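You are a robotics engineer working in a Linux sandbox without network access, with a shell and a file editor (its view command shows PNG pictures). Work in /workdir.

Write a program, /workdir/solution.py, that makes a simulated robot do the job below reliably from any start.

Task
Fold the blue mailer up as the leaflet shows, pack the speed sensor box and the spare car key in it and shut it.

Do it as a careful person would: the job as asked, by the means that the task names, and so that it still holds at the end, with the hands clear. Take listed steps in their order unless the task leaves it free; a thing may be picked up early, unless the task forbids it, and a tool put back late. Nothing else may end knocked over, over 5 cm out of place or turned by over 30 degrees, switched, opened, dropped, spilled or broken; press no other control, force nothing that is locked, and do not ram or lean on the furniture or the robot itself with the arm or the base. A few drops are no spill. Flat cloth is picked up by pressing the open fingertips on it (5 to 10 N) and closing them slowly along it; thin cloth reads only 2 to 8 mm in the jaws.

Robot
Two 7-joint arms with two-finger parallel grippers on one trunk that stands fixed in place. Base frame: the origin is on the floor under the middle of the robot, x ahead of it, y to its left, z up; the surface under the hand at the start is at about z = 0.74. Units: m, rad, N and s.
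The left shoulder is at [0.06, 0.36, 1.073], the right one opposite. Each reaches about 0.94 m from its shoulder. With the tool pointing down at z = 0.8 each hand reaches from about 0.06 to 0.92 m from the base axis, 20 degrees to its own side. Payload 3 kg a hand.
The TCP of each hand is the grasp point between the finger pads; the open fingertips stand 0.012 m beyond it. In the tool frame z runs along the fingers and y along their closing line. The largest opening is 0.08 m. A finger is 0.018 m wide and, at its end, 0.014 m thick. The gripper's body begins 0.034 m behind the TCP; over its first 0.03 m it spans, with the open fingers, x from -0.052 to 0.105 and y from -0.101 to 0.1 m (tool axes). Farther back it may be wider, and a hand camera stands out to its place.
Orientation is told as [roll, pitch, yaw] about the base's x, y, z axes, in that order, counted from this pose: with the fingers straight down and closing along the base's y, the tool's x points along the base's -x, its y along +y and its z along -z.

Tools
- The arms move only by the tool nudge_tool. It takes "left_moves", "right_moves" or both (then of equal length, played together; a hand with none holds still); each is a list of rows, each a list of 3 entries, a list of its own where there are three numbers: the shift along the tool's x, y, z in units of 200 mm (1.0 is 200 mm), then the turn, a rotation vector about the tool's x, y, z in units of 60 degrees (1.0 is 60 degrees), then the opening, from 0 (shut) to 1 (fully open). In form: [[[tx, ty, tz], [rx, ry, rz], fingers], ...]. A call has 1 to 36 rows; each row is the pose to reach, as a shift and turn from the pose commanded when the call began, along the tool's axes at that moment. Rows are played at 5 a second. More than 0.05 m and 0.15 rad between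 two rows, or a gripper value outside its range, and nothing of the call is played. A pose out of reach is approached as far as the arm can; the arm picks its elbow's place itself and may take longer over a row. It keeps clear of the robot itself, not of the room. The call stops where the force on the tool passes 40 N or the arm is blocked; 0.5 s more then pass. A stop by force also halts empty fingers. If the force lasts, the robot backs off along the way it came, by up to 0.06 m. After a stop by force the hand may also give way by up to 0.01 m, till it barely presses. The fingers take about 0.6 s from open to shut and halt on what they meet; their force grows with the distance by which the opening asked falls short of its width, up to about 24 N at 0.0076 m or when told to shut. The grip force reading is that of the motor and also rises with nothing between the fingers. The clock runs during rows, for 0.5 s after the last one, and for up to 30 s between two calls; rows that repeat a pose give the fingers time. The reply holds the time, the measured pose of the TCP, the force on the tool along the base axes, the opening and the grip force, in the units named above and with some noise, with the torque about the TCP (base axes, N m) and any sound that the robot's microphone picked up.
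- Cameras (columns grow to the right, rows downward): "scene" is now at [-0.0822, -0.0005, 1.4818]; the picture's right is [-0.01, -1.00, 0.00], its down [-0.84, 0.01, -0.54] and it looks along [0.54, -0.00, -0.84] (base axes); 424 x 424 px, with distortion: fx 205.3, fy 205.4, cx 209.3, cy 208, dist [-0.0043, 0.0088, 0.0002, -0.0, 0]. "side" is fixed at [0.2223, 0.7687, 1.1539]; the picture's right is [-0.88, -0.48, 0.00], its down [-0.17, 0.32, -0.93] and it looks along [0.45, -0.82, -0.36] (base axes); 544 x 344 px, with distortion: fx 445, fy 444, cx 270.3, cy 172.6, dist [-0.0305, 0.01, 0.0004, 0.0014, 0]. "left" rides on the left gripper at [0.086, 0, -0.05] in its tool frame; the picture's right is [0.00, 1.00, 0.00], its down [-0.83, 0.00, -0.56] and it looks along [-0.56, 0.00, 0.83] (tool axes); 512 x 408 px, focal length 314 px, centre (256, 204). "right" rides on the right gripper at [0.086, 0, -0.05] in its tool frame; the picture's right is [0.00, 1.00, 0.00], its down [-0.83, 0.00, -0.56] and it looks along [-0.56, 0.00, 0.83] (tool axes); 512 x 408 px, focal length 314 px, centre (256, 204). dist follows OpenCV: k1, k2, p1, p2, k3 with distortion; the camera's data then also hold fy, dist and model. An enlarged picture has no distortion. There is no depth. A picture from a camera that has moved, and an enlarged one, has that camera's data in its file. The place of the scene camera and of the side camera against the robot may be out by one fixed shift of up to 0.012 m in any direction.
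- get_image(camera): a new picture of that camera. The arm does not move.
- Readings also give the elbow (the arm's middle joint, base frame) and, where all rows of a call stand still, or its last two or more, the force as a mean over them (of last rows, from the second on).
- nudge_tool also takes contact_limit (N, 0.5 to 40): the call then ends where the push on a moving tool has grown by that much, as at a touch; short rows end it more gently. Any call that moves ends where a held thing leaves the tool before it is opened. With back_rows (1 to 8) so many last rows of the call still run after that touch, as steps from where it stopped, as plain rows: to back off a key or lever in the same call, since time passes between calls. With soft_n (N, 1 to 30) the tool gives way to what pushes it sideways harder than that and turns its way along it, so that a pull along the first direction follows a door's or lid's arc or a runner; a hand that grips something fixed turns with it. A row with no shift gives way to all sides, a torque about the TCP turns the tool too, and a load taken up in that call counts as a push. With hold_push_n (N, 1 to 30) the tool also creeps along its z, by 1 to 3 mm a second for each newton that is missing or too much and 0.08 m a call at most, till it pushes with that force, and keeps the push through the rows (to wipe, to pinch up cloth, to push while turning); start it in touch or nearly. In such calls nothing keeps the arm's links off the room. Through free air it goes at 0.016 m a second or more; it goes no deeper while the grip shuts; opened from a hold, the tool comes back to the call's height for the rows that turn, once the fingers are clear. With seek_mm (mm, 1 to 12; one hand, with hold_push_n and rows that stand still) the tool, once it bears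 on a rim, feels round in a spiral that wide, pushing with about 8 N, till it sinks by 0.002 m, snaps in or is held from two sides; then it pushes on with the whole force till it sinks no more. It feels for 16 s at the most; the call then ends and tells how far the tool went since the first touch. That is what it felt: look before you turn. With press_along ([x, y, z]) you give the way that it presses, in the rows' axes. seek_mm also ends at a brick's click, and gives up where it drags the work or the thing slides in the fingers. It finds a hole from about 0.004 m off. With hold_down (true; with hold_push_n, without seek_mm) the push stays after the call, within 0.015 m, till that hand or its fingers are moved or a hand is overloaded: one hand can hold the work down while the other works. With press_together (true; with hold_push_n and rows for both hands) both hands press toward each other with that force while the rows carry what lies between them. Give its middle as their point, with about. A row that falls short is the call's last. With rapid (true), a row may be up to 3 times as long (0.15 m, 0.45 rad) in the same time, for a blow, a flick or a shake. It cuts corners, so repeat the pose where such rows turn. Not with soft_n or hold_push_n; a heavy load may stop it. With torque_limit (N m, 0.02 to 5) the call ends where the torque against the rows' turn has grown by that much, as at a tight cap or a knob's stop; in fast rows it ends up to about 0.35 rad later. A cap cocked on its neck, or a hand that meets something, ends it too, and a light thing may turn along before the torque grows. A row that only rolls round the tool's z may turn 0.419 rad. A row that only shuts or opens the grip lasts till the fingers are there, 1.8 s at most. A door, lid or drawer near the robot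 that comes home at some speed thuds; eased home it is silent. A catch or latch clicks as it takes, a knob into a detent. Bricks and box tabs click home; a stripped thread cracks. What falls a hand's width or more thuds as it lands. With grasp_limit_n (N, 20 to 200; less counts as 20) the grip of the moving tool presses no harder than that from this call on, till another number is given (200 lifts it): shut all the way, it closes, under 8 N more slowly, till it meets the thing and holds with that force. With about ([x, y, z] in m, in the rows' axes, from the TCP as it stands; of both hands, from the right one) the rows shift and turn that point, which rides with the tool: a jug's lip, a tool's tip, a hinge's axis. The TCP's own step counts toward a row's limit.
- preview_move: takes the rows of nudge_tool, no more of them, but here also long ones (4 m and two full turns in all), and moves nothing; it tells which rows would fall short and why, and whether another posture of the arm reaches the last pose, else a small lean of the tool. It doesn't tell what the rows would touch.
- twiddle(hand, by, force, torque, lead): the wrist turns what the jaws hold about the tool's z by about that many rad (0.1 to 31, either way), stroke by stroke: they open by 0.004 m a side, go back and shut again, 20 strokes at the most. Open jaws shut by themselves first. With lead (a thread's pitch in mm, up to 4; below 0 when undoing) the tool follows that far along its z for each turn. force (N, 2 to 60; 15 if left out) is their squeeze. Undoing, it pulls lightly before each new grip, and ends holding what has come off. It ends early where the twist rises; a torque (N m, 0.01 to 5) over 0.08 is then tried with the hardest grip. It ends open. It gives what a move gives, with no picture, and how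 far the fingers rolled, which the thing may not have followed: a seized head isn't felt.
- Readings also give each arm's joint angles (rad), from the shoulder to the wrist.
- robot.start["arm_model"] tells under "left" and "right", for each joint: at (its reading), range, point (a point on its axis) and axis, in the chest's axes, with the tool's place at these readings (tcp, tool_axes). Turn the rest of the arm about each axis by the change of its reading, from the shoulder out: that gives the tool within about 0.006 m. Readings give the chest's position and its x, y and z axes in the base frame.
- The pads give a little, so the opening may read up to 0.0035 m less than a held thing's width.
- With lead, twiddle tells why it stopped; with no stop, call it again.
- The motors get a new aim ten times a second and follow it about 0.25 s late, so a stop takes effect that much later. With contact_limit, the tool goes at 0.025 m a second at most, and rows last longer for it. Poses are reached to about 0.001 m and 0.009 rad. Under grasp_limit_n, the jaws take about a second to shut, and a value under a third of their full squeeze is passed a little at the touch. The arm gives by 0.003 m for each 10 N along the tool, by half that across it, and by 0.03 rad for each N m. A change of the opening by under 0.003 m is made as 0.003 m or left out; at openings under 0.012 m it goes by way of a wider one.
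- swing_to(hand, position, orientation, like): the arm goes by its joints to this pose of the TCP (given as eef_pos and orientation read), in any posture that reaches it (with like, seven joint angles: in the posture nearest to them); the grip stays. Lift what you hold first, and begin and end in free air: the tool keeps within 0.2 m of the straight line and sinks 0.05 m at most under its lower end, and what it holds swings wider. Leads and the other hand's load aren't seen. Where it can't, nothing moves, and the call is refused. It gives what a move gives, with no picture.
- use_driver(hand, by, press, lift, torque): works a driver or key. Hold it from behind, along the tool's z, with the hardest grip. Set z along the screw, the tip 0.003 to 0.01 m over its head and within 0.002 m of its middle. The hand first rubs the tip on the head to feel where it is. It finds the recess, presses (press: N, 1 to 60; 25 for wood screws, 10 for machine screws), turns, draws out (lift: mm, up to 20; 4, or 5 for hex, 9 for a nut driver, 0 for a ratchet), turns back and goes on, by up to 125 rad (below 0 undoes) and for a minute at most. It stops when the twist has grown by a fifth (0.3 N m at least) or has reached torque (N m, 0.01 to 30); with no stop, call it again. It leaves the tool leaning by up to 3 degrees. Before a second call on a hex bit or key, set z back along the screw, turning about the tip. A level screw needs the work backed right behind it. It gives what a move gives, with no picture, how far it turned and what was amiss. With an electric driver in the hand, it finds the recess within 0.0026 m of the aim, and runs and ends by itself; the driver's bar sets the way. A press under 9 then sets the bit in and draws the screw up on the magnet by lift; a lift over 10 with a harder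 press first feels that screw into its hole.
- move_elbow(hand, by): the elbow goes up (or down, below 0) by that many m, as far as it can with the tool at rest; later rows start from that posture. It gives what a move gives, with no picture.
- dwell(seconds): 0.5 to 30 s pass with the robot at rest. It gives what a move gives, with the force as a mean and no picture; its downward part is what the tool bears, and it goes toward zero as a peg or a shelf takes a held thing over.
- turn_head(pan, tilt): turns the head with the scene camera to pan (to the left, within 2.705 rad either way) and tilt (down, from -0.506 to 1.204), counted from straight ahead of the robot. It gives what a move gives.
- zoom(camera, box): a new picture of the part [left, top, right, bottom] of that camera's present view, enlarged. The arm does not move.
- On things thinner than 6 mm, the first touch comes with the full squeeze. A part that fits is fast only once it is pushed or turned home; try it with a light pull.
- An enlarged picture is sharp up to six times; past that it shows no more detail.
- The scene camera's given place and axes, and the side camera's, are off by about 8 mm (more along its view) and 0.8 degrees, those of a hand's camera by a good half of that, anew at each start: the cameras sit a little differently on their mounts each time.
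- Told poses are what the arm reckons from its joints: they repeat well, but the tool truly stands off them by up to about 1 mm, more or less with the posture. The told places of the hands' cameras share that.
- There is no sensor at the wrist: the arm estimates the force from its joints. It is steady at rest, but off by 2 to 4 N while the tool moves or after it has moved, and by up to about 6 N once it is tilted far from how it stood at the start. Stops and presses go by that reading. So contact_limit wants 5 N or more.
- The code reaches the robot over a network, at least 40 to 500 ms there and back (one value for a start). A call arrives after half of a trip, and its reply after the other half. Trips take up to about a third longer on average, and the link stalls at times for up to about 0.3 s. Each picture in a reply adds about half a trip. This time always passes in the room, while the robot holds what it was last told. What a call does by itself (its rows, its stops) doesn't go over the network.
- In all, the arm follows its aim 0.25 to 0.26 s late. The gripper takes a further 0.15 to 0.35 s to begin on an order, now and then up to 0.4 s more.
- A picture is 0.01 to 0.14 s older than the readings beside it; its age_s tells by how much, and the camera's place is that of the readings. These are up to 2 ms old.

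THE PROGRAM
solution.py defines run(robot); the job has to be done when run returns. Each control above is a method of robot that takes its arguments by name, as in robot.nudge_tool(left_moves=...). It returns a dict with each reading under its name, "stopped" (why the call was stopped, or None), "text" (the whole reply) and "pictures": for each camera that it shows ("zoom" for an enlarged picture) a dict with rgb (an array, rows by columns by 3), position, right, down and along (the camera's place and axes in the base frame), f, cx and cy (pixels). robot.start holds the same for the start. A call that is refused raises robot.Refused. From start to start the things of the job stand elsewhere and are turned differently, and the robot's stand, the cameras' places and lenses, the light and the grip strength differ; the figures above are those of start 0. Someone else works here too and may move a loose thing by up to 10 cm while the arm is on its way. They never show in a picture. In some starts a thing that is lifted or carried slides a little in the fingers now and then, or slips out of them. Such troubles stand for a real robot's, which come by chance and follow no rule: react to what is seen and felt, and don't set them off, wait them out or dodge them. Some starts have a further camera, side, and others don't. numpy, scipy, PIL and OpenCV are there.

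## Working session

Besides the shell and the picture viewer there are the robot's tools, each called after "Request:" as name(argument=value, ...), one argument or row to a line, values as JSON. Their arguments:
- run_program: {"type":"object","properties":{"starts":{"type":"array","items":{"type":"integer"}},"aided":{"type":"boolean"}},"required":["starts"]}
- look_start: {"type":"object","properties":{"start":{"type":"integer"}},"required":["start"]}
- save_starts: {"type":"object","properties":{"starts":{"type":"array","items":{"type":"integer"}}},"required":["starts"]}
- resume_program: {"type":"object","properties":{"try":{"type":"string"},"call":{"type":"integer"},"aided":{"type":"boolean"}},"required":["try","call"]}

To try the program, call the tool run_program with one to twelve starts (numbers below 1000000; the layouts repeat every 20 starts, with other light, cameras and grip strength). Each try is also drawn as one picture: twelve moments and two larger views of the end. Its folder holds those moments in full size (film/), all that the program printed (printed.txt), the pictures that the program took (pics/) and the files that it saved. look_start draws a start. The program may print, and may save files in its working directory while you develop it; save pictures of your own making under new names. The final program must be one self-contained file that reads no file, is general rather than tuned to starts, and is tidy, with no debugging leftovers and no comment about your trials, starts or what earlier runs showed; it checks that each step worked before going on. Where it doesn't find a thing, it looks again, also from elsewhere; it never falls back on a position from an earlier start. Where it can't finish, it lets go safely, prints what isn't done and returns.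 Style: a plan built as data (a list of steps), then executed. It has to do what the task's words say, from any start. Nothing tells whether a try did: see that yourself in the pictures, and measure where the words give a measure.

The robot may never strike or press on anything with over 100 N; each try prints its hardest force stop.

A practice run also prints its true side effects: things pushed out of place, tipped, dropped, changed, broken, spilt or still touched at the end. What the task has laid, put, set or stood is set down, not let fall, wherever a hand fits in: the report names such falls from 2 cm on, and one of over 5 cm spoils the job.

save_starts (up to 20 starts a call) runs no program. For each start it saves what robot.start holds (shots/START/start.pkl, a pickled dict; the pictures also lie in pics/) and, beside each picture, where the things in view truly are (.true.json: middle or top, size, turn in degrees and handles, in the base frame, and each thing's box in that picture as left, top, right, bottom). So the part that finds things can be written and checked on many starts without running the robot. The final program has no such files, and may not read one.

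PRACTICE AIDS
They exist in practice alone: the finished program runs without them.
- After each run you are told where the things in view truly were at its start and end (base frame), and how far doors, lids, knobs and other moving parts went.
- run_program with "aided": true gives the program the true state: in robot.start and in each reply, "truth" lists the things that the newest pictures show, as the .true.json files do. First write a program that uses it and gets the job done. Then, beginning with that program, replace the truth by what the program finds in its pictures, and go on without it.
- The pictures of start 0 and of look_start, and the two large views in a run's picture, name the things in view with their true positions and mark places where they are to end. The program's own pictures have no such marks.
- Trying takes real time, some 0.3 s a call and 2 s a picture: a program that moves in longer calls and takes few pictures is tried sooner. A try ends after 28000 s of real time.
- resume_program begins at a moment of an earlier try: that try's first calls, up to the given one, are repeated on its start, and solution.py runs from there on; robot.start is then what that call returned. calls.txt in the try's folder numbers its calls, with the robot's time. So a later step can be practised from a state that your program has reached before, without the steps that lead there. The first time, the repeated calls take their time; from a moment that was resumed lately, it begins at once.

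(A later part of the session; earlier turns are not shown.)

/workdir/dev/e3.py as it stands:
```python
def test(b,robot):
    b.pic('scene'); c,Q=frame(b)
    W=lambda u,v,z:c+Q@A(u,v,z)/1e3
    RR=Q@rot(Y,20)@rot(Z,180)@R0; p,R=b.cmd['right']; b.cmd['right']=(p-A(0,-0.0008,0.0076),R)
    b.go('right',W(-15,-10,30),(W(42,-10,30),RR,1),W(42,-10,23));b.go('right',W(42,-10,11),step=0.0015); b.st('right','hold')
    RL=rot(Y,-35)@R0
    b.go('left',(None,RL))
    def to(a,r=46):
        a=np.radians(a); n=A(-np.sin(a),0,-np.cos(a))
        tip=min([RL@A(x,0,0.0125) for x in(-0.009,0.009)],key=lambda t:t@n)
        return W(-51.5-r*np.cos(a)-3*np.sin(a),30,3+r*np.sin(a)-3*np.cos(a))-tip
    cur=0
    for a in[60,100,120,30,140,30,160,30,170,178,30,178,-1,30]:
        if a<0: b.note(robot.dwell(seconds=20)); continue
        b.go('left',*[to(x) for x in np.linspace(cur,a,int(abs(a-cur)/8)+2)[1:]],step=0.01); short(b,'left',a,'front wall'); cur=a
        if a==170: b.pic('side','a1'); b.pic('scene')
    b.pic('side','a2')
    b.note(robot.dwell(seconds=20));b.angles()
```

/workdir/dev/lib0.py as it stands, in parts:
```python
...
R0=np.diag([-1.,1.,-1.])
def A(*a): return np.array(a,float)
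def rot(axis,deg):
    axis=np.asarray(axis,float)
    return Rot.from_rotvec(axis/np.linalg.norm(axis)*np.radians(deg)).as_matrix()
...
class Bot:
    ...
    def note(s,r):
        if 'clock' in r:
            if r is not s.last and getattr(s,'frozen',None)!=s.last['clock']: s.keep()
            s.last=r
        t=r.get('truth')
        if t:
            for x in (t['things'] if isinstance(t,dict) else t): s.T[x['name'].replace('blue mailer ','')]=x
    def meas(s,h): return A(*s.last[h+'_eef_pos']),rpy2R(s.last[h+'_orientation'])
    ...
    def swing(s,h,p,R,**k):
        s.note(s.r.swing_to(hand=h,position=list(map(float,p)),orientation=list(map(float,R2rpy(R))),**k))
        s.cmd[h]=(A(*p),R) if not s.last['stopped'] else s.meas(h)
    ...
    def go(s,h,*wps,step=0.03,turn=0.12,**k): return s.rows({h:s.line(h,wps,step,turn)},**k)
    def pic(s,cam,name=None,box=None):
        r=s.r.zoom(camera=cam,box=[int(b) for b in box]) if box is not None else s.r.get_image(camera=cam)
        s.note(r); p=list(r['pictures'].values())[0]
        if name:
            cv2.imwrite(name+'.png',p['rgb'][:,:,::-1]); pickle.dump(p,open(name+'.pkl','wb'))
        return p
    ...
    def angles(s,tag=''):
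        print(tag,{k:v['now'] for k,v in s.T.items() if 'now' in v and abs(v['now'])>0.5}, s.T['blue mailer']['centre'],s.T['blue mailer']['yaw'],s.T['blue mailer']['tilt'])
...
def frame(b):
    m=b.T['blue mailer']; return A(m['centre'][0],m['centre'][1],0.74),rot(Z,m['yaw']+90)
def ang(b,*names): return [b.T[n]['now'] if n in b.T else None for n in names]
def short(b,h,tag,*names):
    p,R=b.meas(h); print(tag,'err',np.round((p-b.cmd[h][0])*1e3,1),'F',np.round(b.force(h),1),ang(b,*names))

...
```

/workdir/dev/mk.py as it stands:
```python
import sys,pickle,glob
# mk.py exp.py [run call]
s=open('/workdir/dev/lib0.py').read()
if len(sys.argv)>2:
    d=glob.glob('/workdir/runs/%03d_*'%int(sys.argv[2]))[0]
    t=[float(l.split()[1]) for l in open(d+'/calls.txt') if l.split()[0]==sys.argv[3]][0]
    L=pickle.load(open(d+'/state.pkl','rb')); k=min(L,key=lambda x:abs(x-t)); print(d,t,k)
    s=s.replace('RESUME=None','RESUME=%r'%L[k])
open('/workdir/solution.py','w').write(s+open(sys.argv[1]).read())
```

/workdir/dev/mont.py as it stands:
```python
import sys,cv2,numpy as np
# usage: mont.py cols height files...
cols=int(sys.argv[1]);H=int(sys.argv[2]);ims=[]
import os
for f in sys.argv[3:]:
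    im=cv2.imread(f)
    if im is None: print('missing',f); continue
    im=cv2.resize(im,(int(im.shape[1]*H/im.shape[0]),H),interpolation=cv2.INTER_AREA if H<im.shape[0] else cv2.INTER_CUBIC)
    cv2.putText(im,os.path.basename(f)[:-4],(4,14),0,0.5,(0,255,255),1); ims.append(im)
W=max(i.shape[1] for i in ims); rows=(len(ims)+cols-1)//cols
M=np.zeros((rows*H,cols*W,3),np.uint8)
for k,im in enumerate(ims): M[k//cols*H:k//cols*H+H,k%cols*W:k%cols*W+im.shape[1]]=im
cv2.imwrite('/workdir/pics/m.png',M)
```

```bash
cd /workdir/runs/019_start17; python3 ../../dev/mont.py 2 560 a1.png a2.png
```

```text
(no output)
```

View /workdir/pics/m.png

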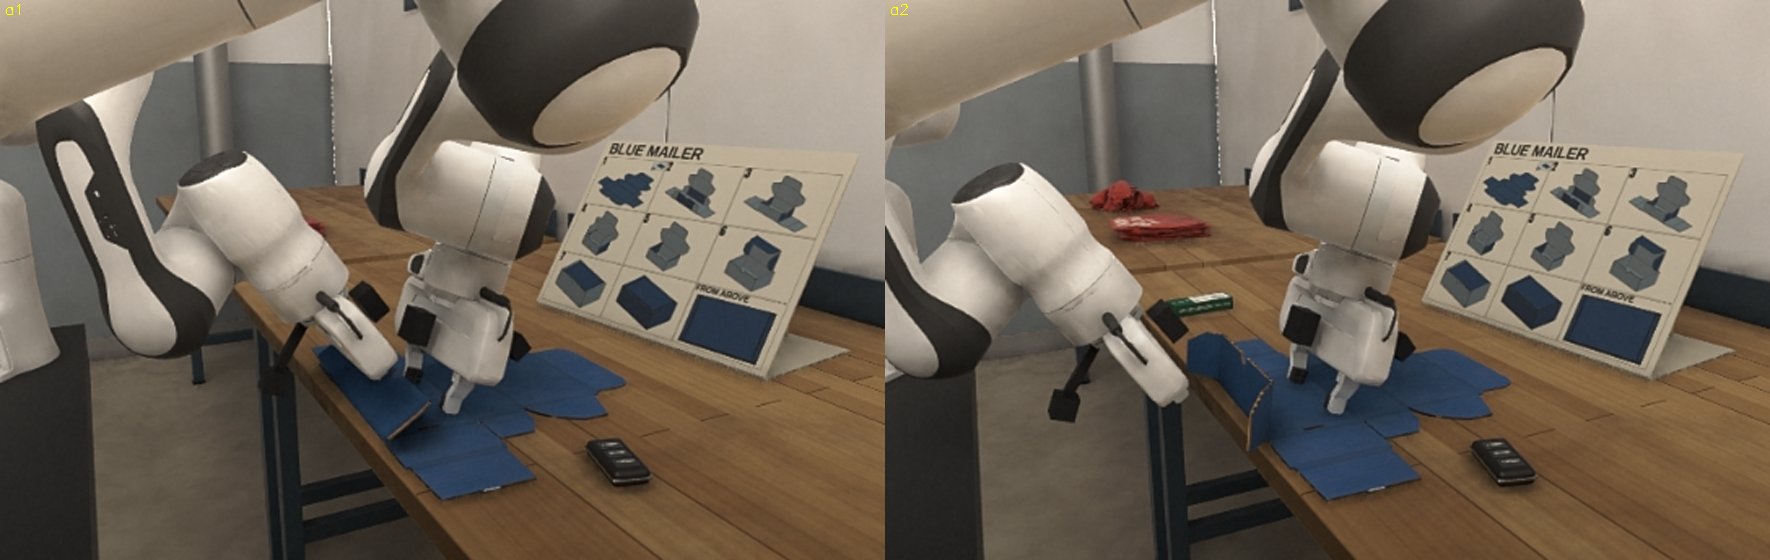

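```bash
cd /workdir/dev; python3 - <<'E'
s=open('e3.py').read()
s=s.replace("[60,100,120,30,140,30,160,30,170,178,30,178,-1,30]","[135,50,135,-5,50,135,-10,50,135,-20,50,135,-30,50,135,-30,-30,50,-30,135,140,144,148,50]").replace("seconds=20)); continue","seconds=-a)); print('dwell',-a,ang(b,'front wall')); continue").replace("short(b,'left',a,'front wall')","short(b,'left',a,'front wall','left front ear','right front ear')").replace("    b.note(robot.dwell(seconds=20));b.angles()\n","")
open('e3.py','w').write(s)
E
python3 mk.py e3.py
```

```text
(no output)
```

Request:
resume_program(
  try="016_start17",
  call=42,
  aided=true,
)

```text
start 17: the program ran to its end; ended at 277 s after 29 calls; force stops 0; side effects: pp mailer is still touched; picture: runs/020_start17/film.png
truly, at the start (base frame, m): blue mailer middle [0.588, 0.063, 0.741], turned -89.0 degrees; speed sensor box middle [0.503, 0.408, 0.75], turned 7.0 degrees; blue mailer inside top [0.592, 0.063, 0.743], turned -89.0 degrees; spare car key middle [0.597, -0.227, 0.748], turned -106.0 degrees; blue mailer right inner wall middle [0.59, -0.123, 0.741], turned to -0.0 degrees (shut 90.0, open 0.0); blue mailer right wall top middle [0.589, -0.09, 0.741], turned to -0.0 degrees (shut 90.0, open 0.0); blue mailer right outer wall middle [0.589, -0.056, 0.741], turned to -0.0 degrees (shut 90.0, open 0.0); blue mailer right front ear middle [0.508, -0.046, 0.741], turned to -0.0 degrees (shut 90.0, open 0.0); blue mailer right back ear middle [0.669, -0.044, 0.741], turned to 0.0 degrees (shut 90.0, open 0.0); blue mailer left inner wall middle [0.585, 0.248, 0.741], turned to -0.0 degrees (shut 90.0, open 0.0); blue mailer front wall middle [0.506, 0.062, 0.741], turned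 to 0.0 degrees (shut 90.0, open 0.0); blue mailer left wall top middle [0.586, 0.215, 0.741], turned to -0.0 degrees (shut 90.0, open 0.0); blue mailer right lid wing middle [0.751, -0.035, 0.741], turned to 0.0 degrees (shut 90.0, open 0.0); blue mailer back wall middle [0.67, 0.064, 0.741], turned to -0.0 degrees (shut 90.0, open 0.0); blue mailer left outer wall middle [0.586, 0.182, 0.741], turned to -0.0 degrees (shut 90.0, open 0.0); blue mailer left front ear middle [0.506, 0.169, 0.741], turned to -0.0 degrees (shut 90.0, open 0.0)
truly, at the end (base frame, m): blue mailer middle [0.477, 0.005, 0.741], turned -90.0 degrees; speed sensor box middle [0.503, 0.408, 0.75], turned 7.0 degrees; blue mailer inside top [0.481, 0.005, 0.743], turned -90.0 degrees; spare car key middle [0.597, -0.227, 0.748], turned -106.0 degrees; blue mailer back wall middle [0.559, 0.005, 0.742], turned to 0.0 degrees (shut 90.0, open 0.0); blue mailer front wall middle [0.42, 0.006, 0.771], turned to 80.3 degrees (shut 90.0, open 0.0); blue mailer left front ear middle [0.421, 0.113, 0.77], turned to -1.0 degrees (shut 90.0, open 0.0); blue mailer right back ear middle [0.556, -0.103, 0.742], turned to 0.0 degrees (shut 90.0, open 0.0); blue mailer right outer wall middle [0.476, -0.114, 0.742], turned to 0.7 degrees (shut 90.0, open 0.0); blue mailer lid middle [0.639, 0.004, 0.742], turned to -0.0 degrees (shut 90.0, open 0.0); blue mailer left back ear middle [0.558, 0.112, 0.742], turned to 0.1 degrees (shut 90.0, open 0.0); blue mailer right front ear middle [0.419, -0.102, 0.77], turned to -1.0 degrees (shut 90.0, open 0.0); blue mailer left outer wall middle [0.478, 0.124, 0.742], turned to 0.6 degrees (shut 90.0, open 0.0); blue mailer right wall top middle [0.475, -0.148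, 0.742], turned to -0.0 degrees (shut 90.0, open 0.0); blue mailer right lid wing middle [0.638, -0.095, 0.742], turned to 0.0 degrees (shut 90.0, open 0.0); blue mailer left lid wing middle [0.64, 0.103, 0.742], turned to 0.0 degrees (shut 90.0, open 0.0)
truly, parts that move: blue mailer right inner wall turns from 90 (shut) to 0 (open) degrees: -0 at the start, -0 to -0 on the way, -0 at the end; blue mailer right wall top turns from 90 (shut) to 0 (open) degrees: -0 at the start, -0 to -0 on the way, -0 at the end; blue mailer right outer wall turns from 90 (shut) to 0 (open) degrees: -0 at the start, -0 to 1.1 on the way, 0.7 at the end; blue mailer right front ear turns from 90 (shut) to 0 (open) degrees: -0 at the start, -10.1 to -0 on the way, -1 at the end; blue mailer right back ear turns from 90 (shut) to 0 (open) degrees: 0 at the start, 0 to 0 on the way, 0 at the end; blue mailer left inner wall turns from 90 (shut) to 0 (open) degrees: -0 at the start, -0 to -0 on the way, -0 at the end; blue mailer front wall turns from 90 (shut) to 0 (open) degrees: 0 at the start, 0 to 140.1 on the way, 80.3 at the end; blue mailer left wall top turns from 90 (shut) to 0 (open) degrees: -0 at the start, -0 to -0 on the way, -0 at the end
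hold right t 69.4 p [ 0.5113 -0.0063  0.7571] err mm [-1.9 -1.   6.1] rerr [-0.     0.005  0.003] F [-4.  -2.2 16.2] op 0.0798
135 err [-0.7 -0.3  1.3] F [-1.5 -1.6  1.6] [129.3, 0.0, 0.0]
50 err [-0.3 -0.8 -0.8] F [ 2.  -3.2  0.2] [65.1, 0.0, 0.0]
135 err [-0.5  0.1  0.6] F [-3.6 -1.3  1. ] [129.7, 0.0, 0.0]
dwell 5 [129.9]
50 err [-0.5 -0.3 -0.4] F [ 1.8 -2.7  0.8] [75.7, 0.0, 0.0]
135 err [-1.   0.2  0.4] F [ 0.8 -2.4  1.9] [129.5, 0.0, 0.0]
dwell 10 [130.0]
50 err [ 0.  -0.5 -0.1] F [ 1.1 -2.2 -0.1] [77.1, 0.0, 0.0]
135 err [-0.1 -0.1  0.4] F [-0.8 -2.6  2.4] [130.0, 0.0, 0.0]
dwell 20 [129.8]
50 err [-0.1 -0.3 -0.5] F [ 0.3 -1.7 -1.4] [77.1, 0.0, 0.0]
135 err [-0.4  0.3  0.4] F [-0.8 -2.3  3. ] [129.5, 0.0, 0.0]
dwell 30 [129.3]
50 err [-0.4 -0.3  0. ] F [ 1.2 -1.5 -1.6] [77.1, 0.0, 0.0]
135 err [-0.6 -0.6  1. ] F [ 0.6 -2.3  3.1] [129.1, 0.0, 0.0]
dwell 30 [128.8]
dwell 30 [128.7]
50 err [-0.6 -0.3 -0.1] F [ 1.3 -3.  -1. ] [77.1, 0.0, 0.0]
dwell 30 [77.1]
135 err [-0.5 -0.1  0.7] F [-1.5 -3.6  1.4] [129.0, 0.0, 0.0]
140 err [-0.6 -0.2  0.8] F [-0.6 -4.8  1.6] [133.7, -0.0, -0.1]
144 err [-1.2 -0.2  1.7] F [-0.7 -3.   6.1] [136.3, -2.7, -2.7]
148 err [-4.4  0.1 -0.3] F [-11.1  -0.4   2.2] [140.1, -10.1, -10.1]
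50 err [-0.9  0.6 -0.1] F [-0.2 -2.7 -1. ] [80.3, -1.0, -1.0]
```

```bash
cd /workdir/dev
cat > e4.py <<'E'
def test(b,robot):
    c,Q=frame(b)
    W=lambda u,v,z:c+Q@A(u,v,z)/1e3
    edge={588:0.405,593:0.405,596:0.42,560:0.415}[int(round(c[0]*1e3))]
    if abs(c[0]-0.593)<1e-3:
        b.swing('right',A(0.5,-0.4,1.1),R0)
        b.swing('left',A(0.55,0.2,0.95),R0); b.go('left',(None,None,0.5))
        Rr=rot(Z,90)@rot(Y,-56)@R0
        b.swing('right',A(0.55,-0.3,1.05)-Rr@A(0.086,0,-0.05),Rr)
        for i,yaw in enumerate([0,-90,-180,90]):
            b.swing('left',A(0.55,0.2,0.95),rot(Z,yaw)@R0)
            p=b.pic('right',f'g{i}',[128,90,384,294]); pickle.dump((p,b.meas('left'),b.last['left_joint angles']),open(f'h{i}.pkl','wb'))
        b.swing('right',A(0.5,-0.3,1.0),R0)
    RR=Q@rot(X,15)@rot(Z,90)@R0
    b.swing('left',A(0.33,0.3,0.9),R0); b.go('left',(None,None,0))
    b.swing('right',W(0,0,100),RR); b.go('right',(W(0,0,25),RR,0.6))
    goal=A(edge+0.06,0.0,0.74)
    for i in range(3):
        b.pic('scene'); c,Q=frame(b); d=goal-c; print('at',c,b.T['blue mailer']['yaw'])
        if abs(d[0])<0.008: break
        b.go('right',W(0,0,22)); b.go('right',W(0,0,11),step=0.0015)
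        b.go('right',W(0,0,11)+d*1.1,step=0.008)
        b.go('right',b.cmd['right'][0]+A(0,0,0.015))
    RR=Q@rot(Y,20)@rot(Z,180)@R0
    b.go('right',W(0,0,60),(W(35,-10,60),RR,1),W(35,-10,23));b.go('right',W(35,-10,10),step=0.0015)
    RL=Q@rot(Y,-35)@R0
    def to(a,r=46):
        a=np.radians(a); n=A(-np.sin(a),0,-np.cos(a))
        tip=min([RL@A(x,0,0.0125) for x in(-0.009,0.009)],key=lambda t:t@n)
        return W(-51.5-r*np.cos(a)-3*np.sin(a),30,3+r*np.sin(a)-3*np.cos(a))-tip
    b.swing('left',W(-150,30,60),RL); b.go('left',W(-140,30,-5),to(-12),step=0.01); b.pic('scene')
    cur=-12
    for a in[30,95,20,135,-8,40]:
        if a<0: b.note(robot.dwell(seconds=-a)); print('dwell',-a,ang(b,'front wall')); continue
        b.go('left',*[to(x) for x in np.linspace(cur,a,int(abs(a-cur)/8)+2)[1:]],step=0.01); short(b,'left',a,'front wall'); cur=a
E
python3 mk.py e4.py
```

```text
(no output)
```

Request:
run_program(
  starts=[37,3,6,18],
  aided=true,
)

```text
start 37: the program ran to its end; ended at 49 s after 21 calls; force stops 0; side effects: pp mailer is still touched; pp mailer front is still touched; picture: runs/021_start37/film.png
truly, at the start (base frame, m): blue mailer middle [0.588, 0.062, 0.741], turned -89.0 degrees; speed sensor box middle [0.503, 0.408, 0.75], turned 6.0 degrees; blue mailer inside top [0.592, 0.062, 0.743], turned -89.0 degrees; spare car key middle [0.597, -0.228, 0.748], turned -106.0 degrees; blue mailer right inner wall middle [0.59, -0.123, 0.741], turned to -0.0 degrees (shut 90.0, open 0.0); blue mailer right wall top middle [0.589, -0.09, 0.741], turned to -0.0 degrees (shut 90.0, open 0.0); blue mailer right outer wall middle [0.589, -0.057, 0.741], turned to -0.0 degrees (shut 90.0, open 0.0); blue mailer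 right front ear middle [0.508, -0.046, 0.741], turned to -0.0 degrees (shut 90.0, open 0.0); blue mailer right back ear middle [0.669, -0.044, 0.741], turned to 0.0 degrees (shut 90.0, open 0.0); blue mailer left inner wall middle [0.586, 0.248, 0.741], turned to -0.0 degrees (shut 90.0, open 0.0); blue mailer left wall top middle [0.586, 0.215, 0.741], turned to -0.0 degrees (shut 90.0, open 0.0); blue mailer left outer wall middle [0.586, 0.181, 0.741], turned to -0.0 degrees (shut 90.0, open 0.0); blue mailer front wall middle [0.506, 0.062, 0.741], turned to 0.0 degrees (shut 90.0, open 0.0); blue mailer left front ear middle [0.506, 0.169, 0.741], turned to -0.0 degrees (shut 90.0, open 0.0); blue mailer right lid wing middle [0.751, -0.035, 0.741], turned to 0.0 degrees (shut 90.0, open 0.0); blue mailer left back ear middle [0.667, 0.171, 0.741], turned to 0.0 degrees (shut 90.0, open 0.0)
truly, at the end (base frame, m): blue mailer middle [0.476, 0.008, 0.743], turned -89.0 degrees; speed sensor box middle [0.503, 0.408, 0.75], turned 6.0 degrees; blue mailer inside top [0.48, 0.008, 0.744], turned -89.0 degrees; spare car key middle [0.597, -0.228, 0.748], turned -106.0 degrees; blue mailer front wall middle [0.4, 0.006, 0.763], turned to 35.4 degrees (shut 90.0, open 0.0); blue mailer back wall middle [0.557, 0.009, 0.746], turned to 9.4 degrees (shut 90.0, open 0.0); blue mailer left front ear middle [0.399, 0.113, 0.762], turned to 0.0 degrees (shut 90.0, open 0.0); blue mailer right back ear middle [0.558, -0.098, 0.746], turned to 0.2 degrees (shut 90.0, open 0.0); blue mailer right outer wall middle [0.478, -0.111, 0.743], turned to 0.8 degrees (shut 90.0, open 0.0); blue mailer left back ear middle [0.553, 0.117, 0.745], turned to 0.1 degrees (shut 90.0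, open 0.0); blue mailer lid middle [0.637, 0.011, 0.756], turned to 0.0 degrees (shut 90.0, open 0.0); blue mailer left outer wall middle [0.473, 0.127, 0.743], turned to 0.8 degrees (shut 90.0, open 0.0); blue mailer right front ear middle [0.403, -0.102, 0.762], turned to 0.0 degrees (shut 90.0, open 0.0); blue mailer right wall top middle [0.479, -0.145, 0.744], turned to -0.0 degrees (shut 90.0, open 0.0); blue mailer right lid wing middle [0.639, -0.088, 0.757], turned to 0.0 degrees (shut 90.0, open 0.0); blue mailer left wall top middle [0.472, 0.16, 0.744], turned to -0.0 degrees (shut 90.0, open 0.0)
truly, parts that move: blue mailer right inner wall turns from 90 (shut) to 0 (open) degrees: -0 at the start, -0 to -0 on the way, -0 at the end; blue mailer right wall top turns from 90 (shut) to 0 (open) degrees: -0 at the start, -0 to -0 on the way, -0 at the end; blue mailer right outer wall turns from 90 (shut) to 0 (open) degrees: -0 at the start, -0 to 4.3 on the way, 0.8 at the end; blue mailer right front ear turns from 90 (shut) to 0 (open) degrees: -0 at the start, -0 to -0 on the way, 0 at the end; blue mailer right back ear turns from 90 (shut) to 0 (open) degrees: 0 at the start, 0 to 0.2 on the way, 0.2 at the end; blue mailer left inner wall turns from 90 (shut) to 0 (open) degrees: -0 at the start, -0 to -0 on the way, -0 at the end; blue mailer left wall top turns from 90 (shut) to 0 (open) degrees: -0 at the start, -0 to -0 on the way, -0 at the end; blue mailer left outer wall turns from 90 (shut) to 0 (open) degrees: -0 at the start, -0 to 4.2 on the way, 0.8 at the end
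at [0.588 0.062 0.74 ] -89.0
at [0.471 0.005 0.74 ] -88.0
30 err [-1.7 -0.   0. ] F [-2.8 -1.5 -2.5] [11.9]
95 err [-1.9 -0.  -0.5] F [-5.4 -3.4 -2.9] [42.1]
20 err [ 0.1  0.5 -0.5] F [ 0.2 -2.  -0.1] [25.1]
135 err [-8.5 -1.6  0.4] F [-21.6  -1.7  -0.6] [43.0]
dwell 8 [43.0]
40 err [-0.5  0.1  0.3] F [ 0.1 -2.7 -0.3] [35.4]

start 3: the program ran to its end; ended at 80 s after 39 calls; force stops 0; side effects: pp mailer is still touched; pp mailer front is still touched; picture: runs/021_start3/film.png
truly, at the start (base frame, m): blue mailer middle [0.593, 0.055, 0.741], turned -91.0 degrees; speed sensor box middle [0.495, 0.365, 0.75], turned 70.0 degrees; blue mailer inside top [0.597, 0.055, 0.743], turned -91.0 degrees; spare car key middle [0.528, -0.232, 0.748], turned -64.0 degrees; blue mailer right inner wall middle [0.591, -0.131, 0.741], turned to -0.0 degrees (shut 90.0, open 0.0); blue mailer right wall top middle [0.591, -0.098, 0.741], turned to -0.0 degrees (shut 90.0, open 0.0); blue mailer right front ear middle [0.511, -0.052, 0.741], turned to -0.0 degrees (shut 90.0, open 0.0); blue mailer right outer wall middle [0.592, -0.064, 0.741], turned to -0.0 degrees (shut 90.0, open 0.0); blue mailer right back ear middle [0.672, -0.053, 0.741], turned to 0.0 degrees (shut 90.0, open 0.0); blue mailer left inner wall middle [0.594, 0.241, 0.741], turned to -0.0 degrees (shut 90.0, open 0.0); blue mailer left wall top middle [0.594, 0.208, 0.741], turned to -0.0 degrees (shut 90.0, open 0.0); blue mailer front wall middle [0.511, 0.056, 0.741], turned to 0.0 degrees (shut 90.0, open 0.0); blue mailer left outer wall middle [0.594, 0.174, 0.741], turned to -0.0 degrees (shut 90.0, open 0.0); blue mailer left front ear middle [0.513, 0.163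, 0.741], turned to -0.0 degrees (shut 90.0, open 0.0); blue mailer right lid wing middle [0.754, -0.046, 0.741], turned to 0.0 degrees (shut 90.0, open 0.0); blue mailer left back ear middle [0.674, 0.162, 0.741], turned to 0.0 degrees (shut 90.0, open 0.0)
truly, at the end (base frame, m): blue mailer middle [0.48, 0.002, 0.741], turned -89.0 degrees; speed sensor box middle [0.495, 0.365, 0.75], turned 70.0 degrees; blue mailer inside top [0.484, 0.002, 0.743], turned -89.0 degrees; spare car key middle [0.526, -0.253, 0.748], turned -57.0 degrees; blue mailer front wall middle [0.403, 0.0, 0.757], turned to 31.4 degrees (shut 90.0, open 0.0); blue mailer back wall middle [0.562, 0.004, 0.744], turned to 4.1 degrees (shut 90.0, open 0.0); blue mailer left front ear middle [0.401, 0.107, 0.757], turned to 0.0 degrees (shut 90.0, open 0.0); blue mailer right back ear middle [0.563, -0.104, 0.744], turned to 0.4 degrees (shut 90.0, open 0.0); blue mailer right outer wall middle [0.483, -0.117, 0.742], turned to 0.8 degrees (shut 90.0, open 0.0); blue mailer left back ear middle [0.558, 0.111, 0.744], turned to 0.0 degrees (shut 90.0, open 0.0); blue mailer left outer wall middle [0.477, 0.121, 0.742], turned to 0.7 degrees (shut 90.0, open 0.0); blue mailer lid middle [0.642, 0.006, 0.749], turned to 0.0 degrees (shut 90.0, open 0.0); blue mailer right front ear middle [0.406, -0.108, 0.756], turned to -0.7 degrees (shut 90.0, open 0.0); blue mailer right wall top middle [0.484, -0.151, 0.742], turned to 0.0 degrees (shut 90.0, open 0.0); blue mailer right lid wing middle [0.644, -0.094, 0.749], turned to 0.1 degrees (shut 90.0, open 0.0); blue mailer left wall top middle [0.476, 0.155, 0.742], turned to -0.0 degrees (shut 90.0, open 0.0)
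truly, parts that move: blue mailer right inner wall turns from 90 (shut) to 0 (open) degrees: -0 at the start, -0 to -0 on the way, 0 at the end; blue mailer right wall top turns from 90 (shut) to 0 (open) degrees: -0 at the start, -0 to -0 on the way, 0 at the end; blue mailer right front ear turns from 90 (shut) to 0 (open) degrees: -0 at the start, -0.7 to -0 on the way, -0.7 at the end; blue mailer right outer wall turns from 90 (shut) to 0 (open) degrees: -0 at the start, -0 to 3.1 on the way, 0.8 at the end; blue mailer right back ear turns from 90 (shut) to 0 (open) degrees: 0 at the start, 0 to 0.4 on the way, 0.4 at the end; blue mailer left inner wall turns from 90 (shut) to 0 (open) degrees: -0 at the start, -0 to -0 on the way, 0 at the end; blue mailer left wall top turns from 90 (shut) to 0 (open) degrees: -0 at the start, -0 to -0 on the way, -0 at the end; blue mailer front wall turns from 90 (shut) to 0 (open) degrees: 0 at the start, 0 to 52 on the way, 31.4 at the end
at [0.593 0.055 0.74 ] -91.0
at [0.475 0.007 0.74 ] -87.0
at [0.467 0.001 0.74 ] -86.0
30 err [-1.6 -0.2  0. ] F [-5.  -2.5 -1.9] [10.8]
95 err [-1.7  0.2 -0.5] F [-8.9  0.6 -2.7] [40.5]
20 err [-0.3 -0.3 -0.5] F [ 0.4 -0.5 -1. ] [24.6]
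135 err [-10.1  -3.2   1.9] F [-31.3   6.    3. ] [50.9]
dwell 8 [52.0]
40 err [-0.5  0.3  0.4] F [-1.5 -0.2 -0.3] [31.5]

start 6: the program ran to its end; ended at 53 s after 26 calls; force stops 0; side effects: pp mailer is still touched; pp mailer front is still touched; picture: runs/021_start6/film.png
truly, at the start (base frame, m): blue mailer middle [0.596, -0.039, 0.741], turned -82.0 degrees; speed sensor box middle [0.565, 0.234, 0.75], turned -18.0 degrees; blue mailer inside top [0.6, -0.038, 0.743], turned -82.0 degrees; spare car key middle [0.574, -0.302, 0.748], turned 105.0 degrees; blue mailer right inner wall middle [0.622, -0.223, 0.741], turned to -0.0 degrees (shut 90.0, open 0.0); blue mailer right wall top middle [0.617, -0.19, 0.741], turned to -0.0 degrees (shut 90.0, open 0.0); blue mailer right outer wall middle [0.612, -0.157, 0.741], turned to -0.0 degrees (shut 90.0, open 0.0); blue mailer right front ear middle [0.531, -0.157, 0.741], turned to -0.0 degrees (shut 90.0, open 0.0); blue mailer right back ear middle [0.691, -0.134, 0.741], turned to 0.0 degrees (shut 90.0, open 0.0); blue mailer right lid wing middle [0.771, -0.114, 0.741], turned to 0.0 degrees (shut 90.0, open 0.0); blue mailer left inner wall middle [0.57, 0.145, 0.741], turned to -0.0 degrees (shut 90.0, open 0.0); blue mailer front wall middle [0.515, -0.05, 0.741], turned to 0.0 degrees (shut 90.0, open 0.0); blue mailer left wall top middle [0.574, 0.112, 0.741], turned to -0.0 degrees (shut 90.0, open 0.0); blue mailer back wall middle [0.677, -0.027, 0.741], turned to -0.0 degrees (shut 90.0, open 0.0); blue mailer left back ear middle [0.66, 0.079, 0.741], turned to 0.0 degrees (shut 90.0, open 0.0); blue mailer left outer wall middle [0.579, 0.079, 0.741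], turned to -0.0 degrees (shut 90.0, open 0.0)
truly, at the end (base frame, m): blue mailer middle [0.494, 0.002, 0.741], turned -87.0 degrees; speed sensor box middle [0.565, 0.234, 0.75], turned -18.0 degrees; blue mailer inside top [0.498, 0.002, 0.743], turned -87.0 degrees; spare car key middle [0.574, -0.302, 0.748], turned 105.0 degrees; blue mailer front wall middle [0.418, -0.003, 0.758], turned to 33.5 degrees (shut 90.0, open 0.0); blue mailer back wall middle [0.576, 0.007, 0.744], turned to 4.1 degrees (shut 90.0, open 0.0); blue mailer left front ear middle [0.412, 0.104, 0.757], turned to -0.2 degrees (shut 90.0, open 0.0); blue mailer right back ear middle [0.581, -0.101, 0.744], turned to 0.4 degrees (shut 90.0, open 0.0); blue mailer right outer wall middle [0.501, -0.117, 0.742], turned to 0.8 degrees (shut 90.0, open 0.0); blue mailer left back ear middle [0.568, 0.114, 0.744], turned to 0.0 degrees (shut 90.0, open 0.0); blue mailer left outer wall middle [0.487, 0.121, 0.742], turned to 0.8 degrees (shut 90.0, open 0.0); blue mailer lid middle [0.656, 0.011, 0.749], turned to 0.1 degrees (shut 90.0, open 0.0); blue mailer right front ear middle [0.425, -0.11, 0.757], turned to -1.1 degrees (shut 90.0, open 0.0); blue mailer right wall top middle [0.503, -0.151, 0.742], turned to -0.0 degrees (shut 90.0, open 0.0); blue mailer right lid wing middle [0.662, -0.088, 0.75], turned to 0.1 degrees (shut 90.0, open 0.0); blue mailer left wall top middle [0.485, 0.154, 0.742], turned to 0.0 degrees (shut 90.0, open 0.0)
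truly, parts that move: blue mailer right inner wall turns from 90 (shut) to 0 (open) degrees: -0 at the start, -0 to -0 on the way, -0 at the end; blue mailer right wall top turns from 90 (shut) to 0 (open) degrees: -0 at the start, -0 to -0 on the way, -0 at the end; blue mailer right outer wall turns from 90 (shut) to 0 (open) degrees: -0 at the start, -0 to 3.1 on the way, 0.8 at the end; blue mailer right front ear turns from 90 (shut) to 0 (open) degrees: -0 at the start, -1.1 to 0.1 on the way, -1.1 at the end; blue mailer right back ear turns from 90 (shut) to 0 (open) degrees: 0 at the start, 0 to 0.4 on the way, 0.4 at the end; blue mailer right lid wing turns from 90 (shut) to 0 (open) degrees: 0 at the start, 0 to 0.1 on the way, 0.1 at the end; blue mailer left inner wall turns from 90 (shut) to 0 (open) degrees: -0 at the start, -0 to -0 on the way, -0 at the end; blue mailer front wall turns from 90 (shut) to 0 (open) degrees: 0 at the start, 0 to 53.3 on the way, 33.5 at the end
at [ 0.596 -0.039  0.74 ] -82.0
at [0.5  0.   0.74] -84.0
at [0.483 0.001 0.74 ] -84.0
30 err [-1.9 -0.2 -0.6] F [-2.9 -3.6  0.4] [12.1]
95 err [-1.8 -0.2 -0.7] F [-5.3 -1.1 -1.9] [42.4]
20 err [-0.3  0.3  0.3] F [ 0.3 -1.5  0.1] [24.5]
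135 err [-11.1  -3.6   2.8] F [-31.1   3.8   4.6] [52.3]
dwell 8 [53.3]
40 err [0.3 0.1 0.5] F [0.2 0.2 1.1] [33.6]

start 18: the program ran to its end; ended at 64 s after 26 calls; force stops 0; side effects: pp mailer is still touched; pp mailer front is still touched; picture: runs/021_start18/film.png
truly, at the start (base frame, m): blue mailer middle [0.56, -0.096, 0.741], turned -95.0 degrees; speed sensor box middle [0.507, 0.266, 0.75], turned 135.0 degrees; blue mailer inside top [0.564, -0.096, 0.743], turned -95.0 degrees; spare car key middle [0.65, -0.37, 0.748], turned -165.0 degrees; blue mailer left inner wall middle [0.576, 0.089, 0.741], turned to -0.0 degrees (shut 90.0, open 0.0); blue mailer left wall top middle [0.574, 0.056, 0.741], turned to -0.0 degrees (shut 90.0, open 0.0); blue mailer left outer wall middle [0.571, 0.023, 0.741], turned to -0.0 degrees (shut 90.0, open 0.0); blue mailer left front ear middle [0.489, 0.018, 0.741], turned to -0.0 degrees (shut 90.0, open 0.0); blue mailer left back ear middle [0.65, 0.004, 0.741], turned to 0.0 degrees (shut 90.0, open 0.0); blue mailer right inner wall middle [0.544, -0.281, 0.741], turned to -0.0 degrees (shut 90.0, open 0.0); blue mailer front wall middle [0.479, -0.089, 0.741], turned to 0.0 degrees (shut 90.0, open 0.0); blue mailer right wall top middle [0.547, -0.248, 0.741], turned to -0.0 degrees (shut 90.0, open 0.0); blue mailer left lid wing middle [0.731, -0.011, 0.741], turned to 0.0 degrees (shut 90.0, open 0.0); blue mailer right outer wall middle [0.55, -0.214, 0.741], turned to -0.0 degrees (shut 90.0, open 0.0); blue mailer right back ear middle [0.631, -0.21, 0.741], turned to 0.0 degrees (shut 90.0, open 0.0); blue mailer back wall middle [0.642, -0.103, 0.741], turned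 to -0.0 degrees (shut 90.0, open 0.0)
truly, at the end (base frame, m): blue mailer middle [0.487, 0.001, 0.742], turned -100.0 degrees; speed sensor box middle [0.507, 0.266, 0.75], turned 135.0 degrees; blue mailer inside top [0.491, 0.0, 0.743], turned -100.0 degrees; spare car key middle [0.65, -0.37, 0.748], turned -165.0 degrees; blue mailer front wall middle [0.413, 0.013, 0.761], turned to 36.4 degrees (shut 90.0, open 0.0); blue mailer back wall middle [0.568, -0.013, 0.745], turned to 7.9 degrees (shut 90.0, open 0.0); blue mailer left front ear middle [0.432, 0.119, 0.76], turned to 0.2 degrees (shut 90.0, open 0.0); blue mailer right back ear middle [0.549, -0.119, 0.745], turned to 0.4 degrees (shut 90.0, open 0.0); blue mailer right outer wall middle [0.468, -0.117, 0.742], turned to 0.8 degrees (shut 90.0, open 0.0); blue mailer left back ear middle [0.585, 0.093, 0.745], turned to 0.1 degrees (shut 90.0, open 0.0); blue mailer lid middle [0.647, -0.026, 0.756], turned to 0.2 degrees (shut 90.0, open 0.0); blue mailer left outer wall middle [0.507, 0.118, 0.742], turned to 0.8 degrees (shut 90.0, open 0.0); blue mailer right front ear middle [0.396, -0.093, 0.76], turned to -0.7 degrees (shut 90.0, open 0.0); blue mailer right wall top middle [0.462, -0.15, 0.743], turned to -0.0 degrees (shut 90.0, open 0.0); blue mailer right lid wing middle [0.63, -0.124, 0.756], turned to 0.1 degrees (shut 90.0, open 0.0); blue mailer left wall top middle [0.513, 0.151, 0.743], turned to -0.0 degrees (shut 90.0, open 0.0)
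truly, parts that move: blue mailer left inner wall turns from 90 (shut) to 0 (open) degrees: -0 at the start, -0 to -0 on the way, -0 at the end; blue mailer left wall top turns from 90 (shut) to 0 (open) degrees: -0 at the start, -0 to -0 on the way, -0 at the end; blue mailer left outer wall turns from 90 (shut) to 0 (open) degrees: -0 at the start, -0 to 3 on the way, 0.8 at the end; blue mailer left front ear turns from 90 (shut) to 0 (open) degrees: -0 at the start, -0 to 0.2 on the way, 0.2 at the end; blue mailer left back ear turns from 90 (shut) to 0 (open) degrees: 0 at the start, 0 to 0.1 on the way, 0.1 at the end; blue mailer right inner wall turns from 90 (shut) to 0 (open) degrees: -0 at the start, -0 to -0 on the way, -0 at the end; blue mailer front wall turns from 90 (shut) to 0 (open) degrees: 0 at the start, 0 to 47.8 on the way, 36.4 at the end; blue mailer right wall top turns from 90 (shut) to 0 (open) degrees: -0 at the start, -0 to -0 on the way, -0 at the end
at [ 0.56  -0.096  0.74 ] -95.0
at [ 0.5   -0.009  0.74 ] -97.0
at [ 0.481 -0.001  0.74 ] -98.0
30 err [-1.   0.2  0.1] F [-3.9  3.4  0.4] [11.0]
95 err [-1.8  0.2 -0.6] F [-6.4  1.7 -1. ] [40.4]
20 err [-0.1  0.6 -0.2] F [1.1 1.9 1.5] [25.1]
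135 err [-6.1 -0.9 -0.8] F [-17.8   3.7  -1.6] [47.8]
dwell 8 [47.6]
40 err [-0.7  0.3 -0.4] F [-0.7  1.8  1.9] [36.2]
```

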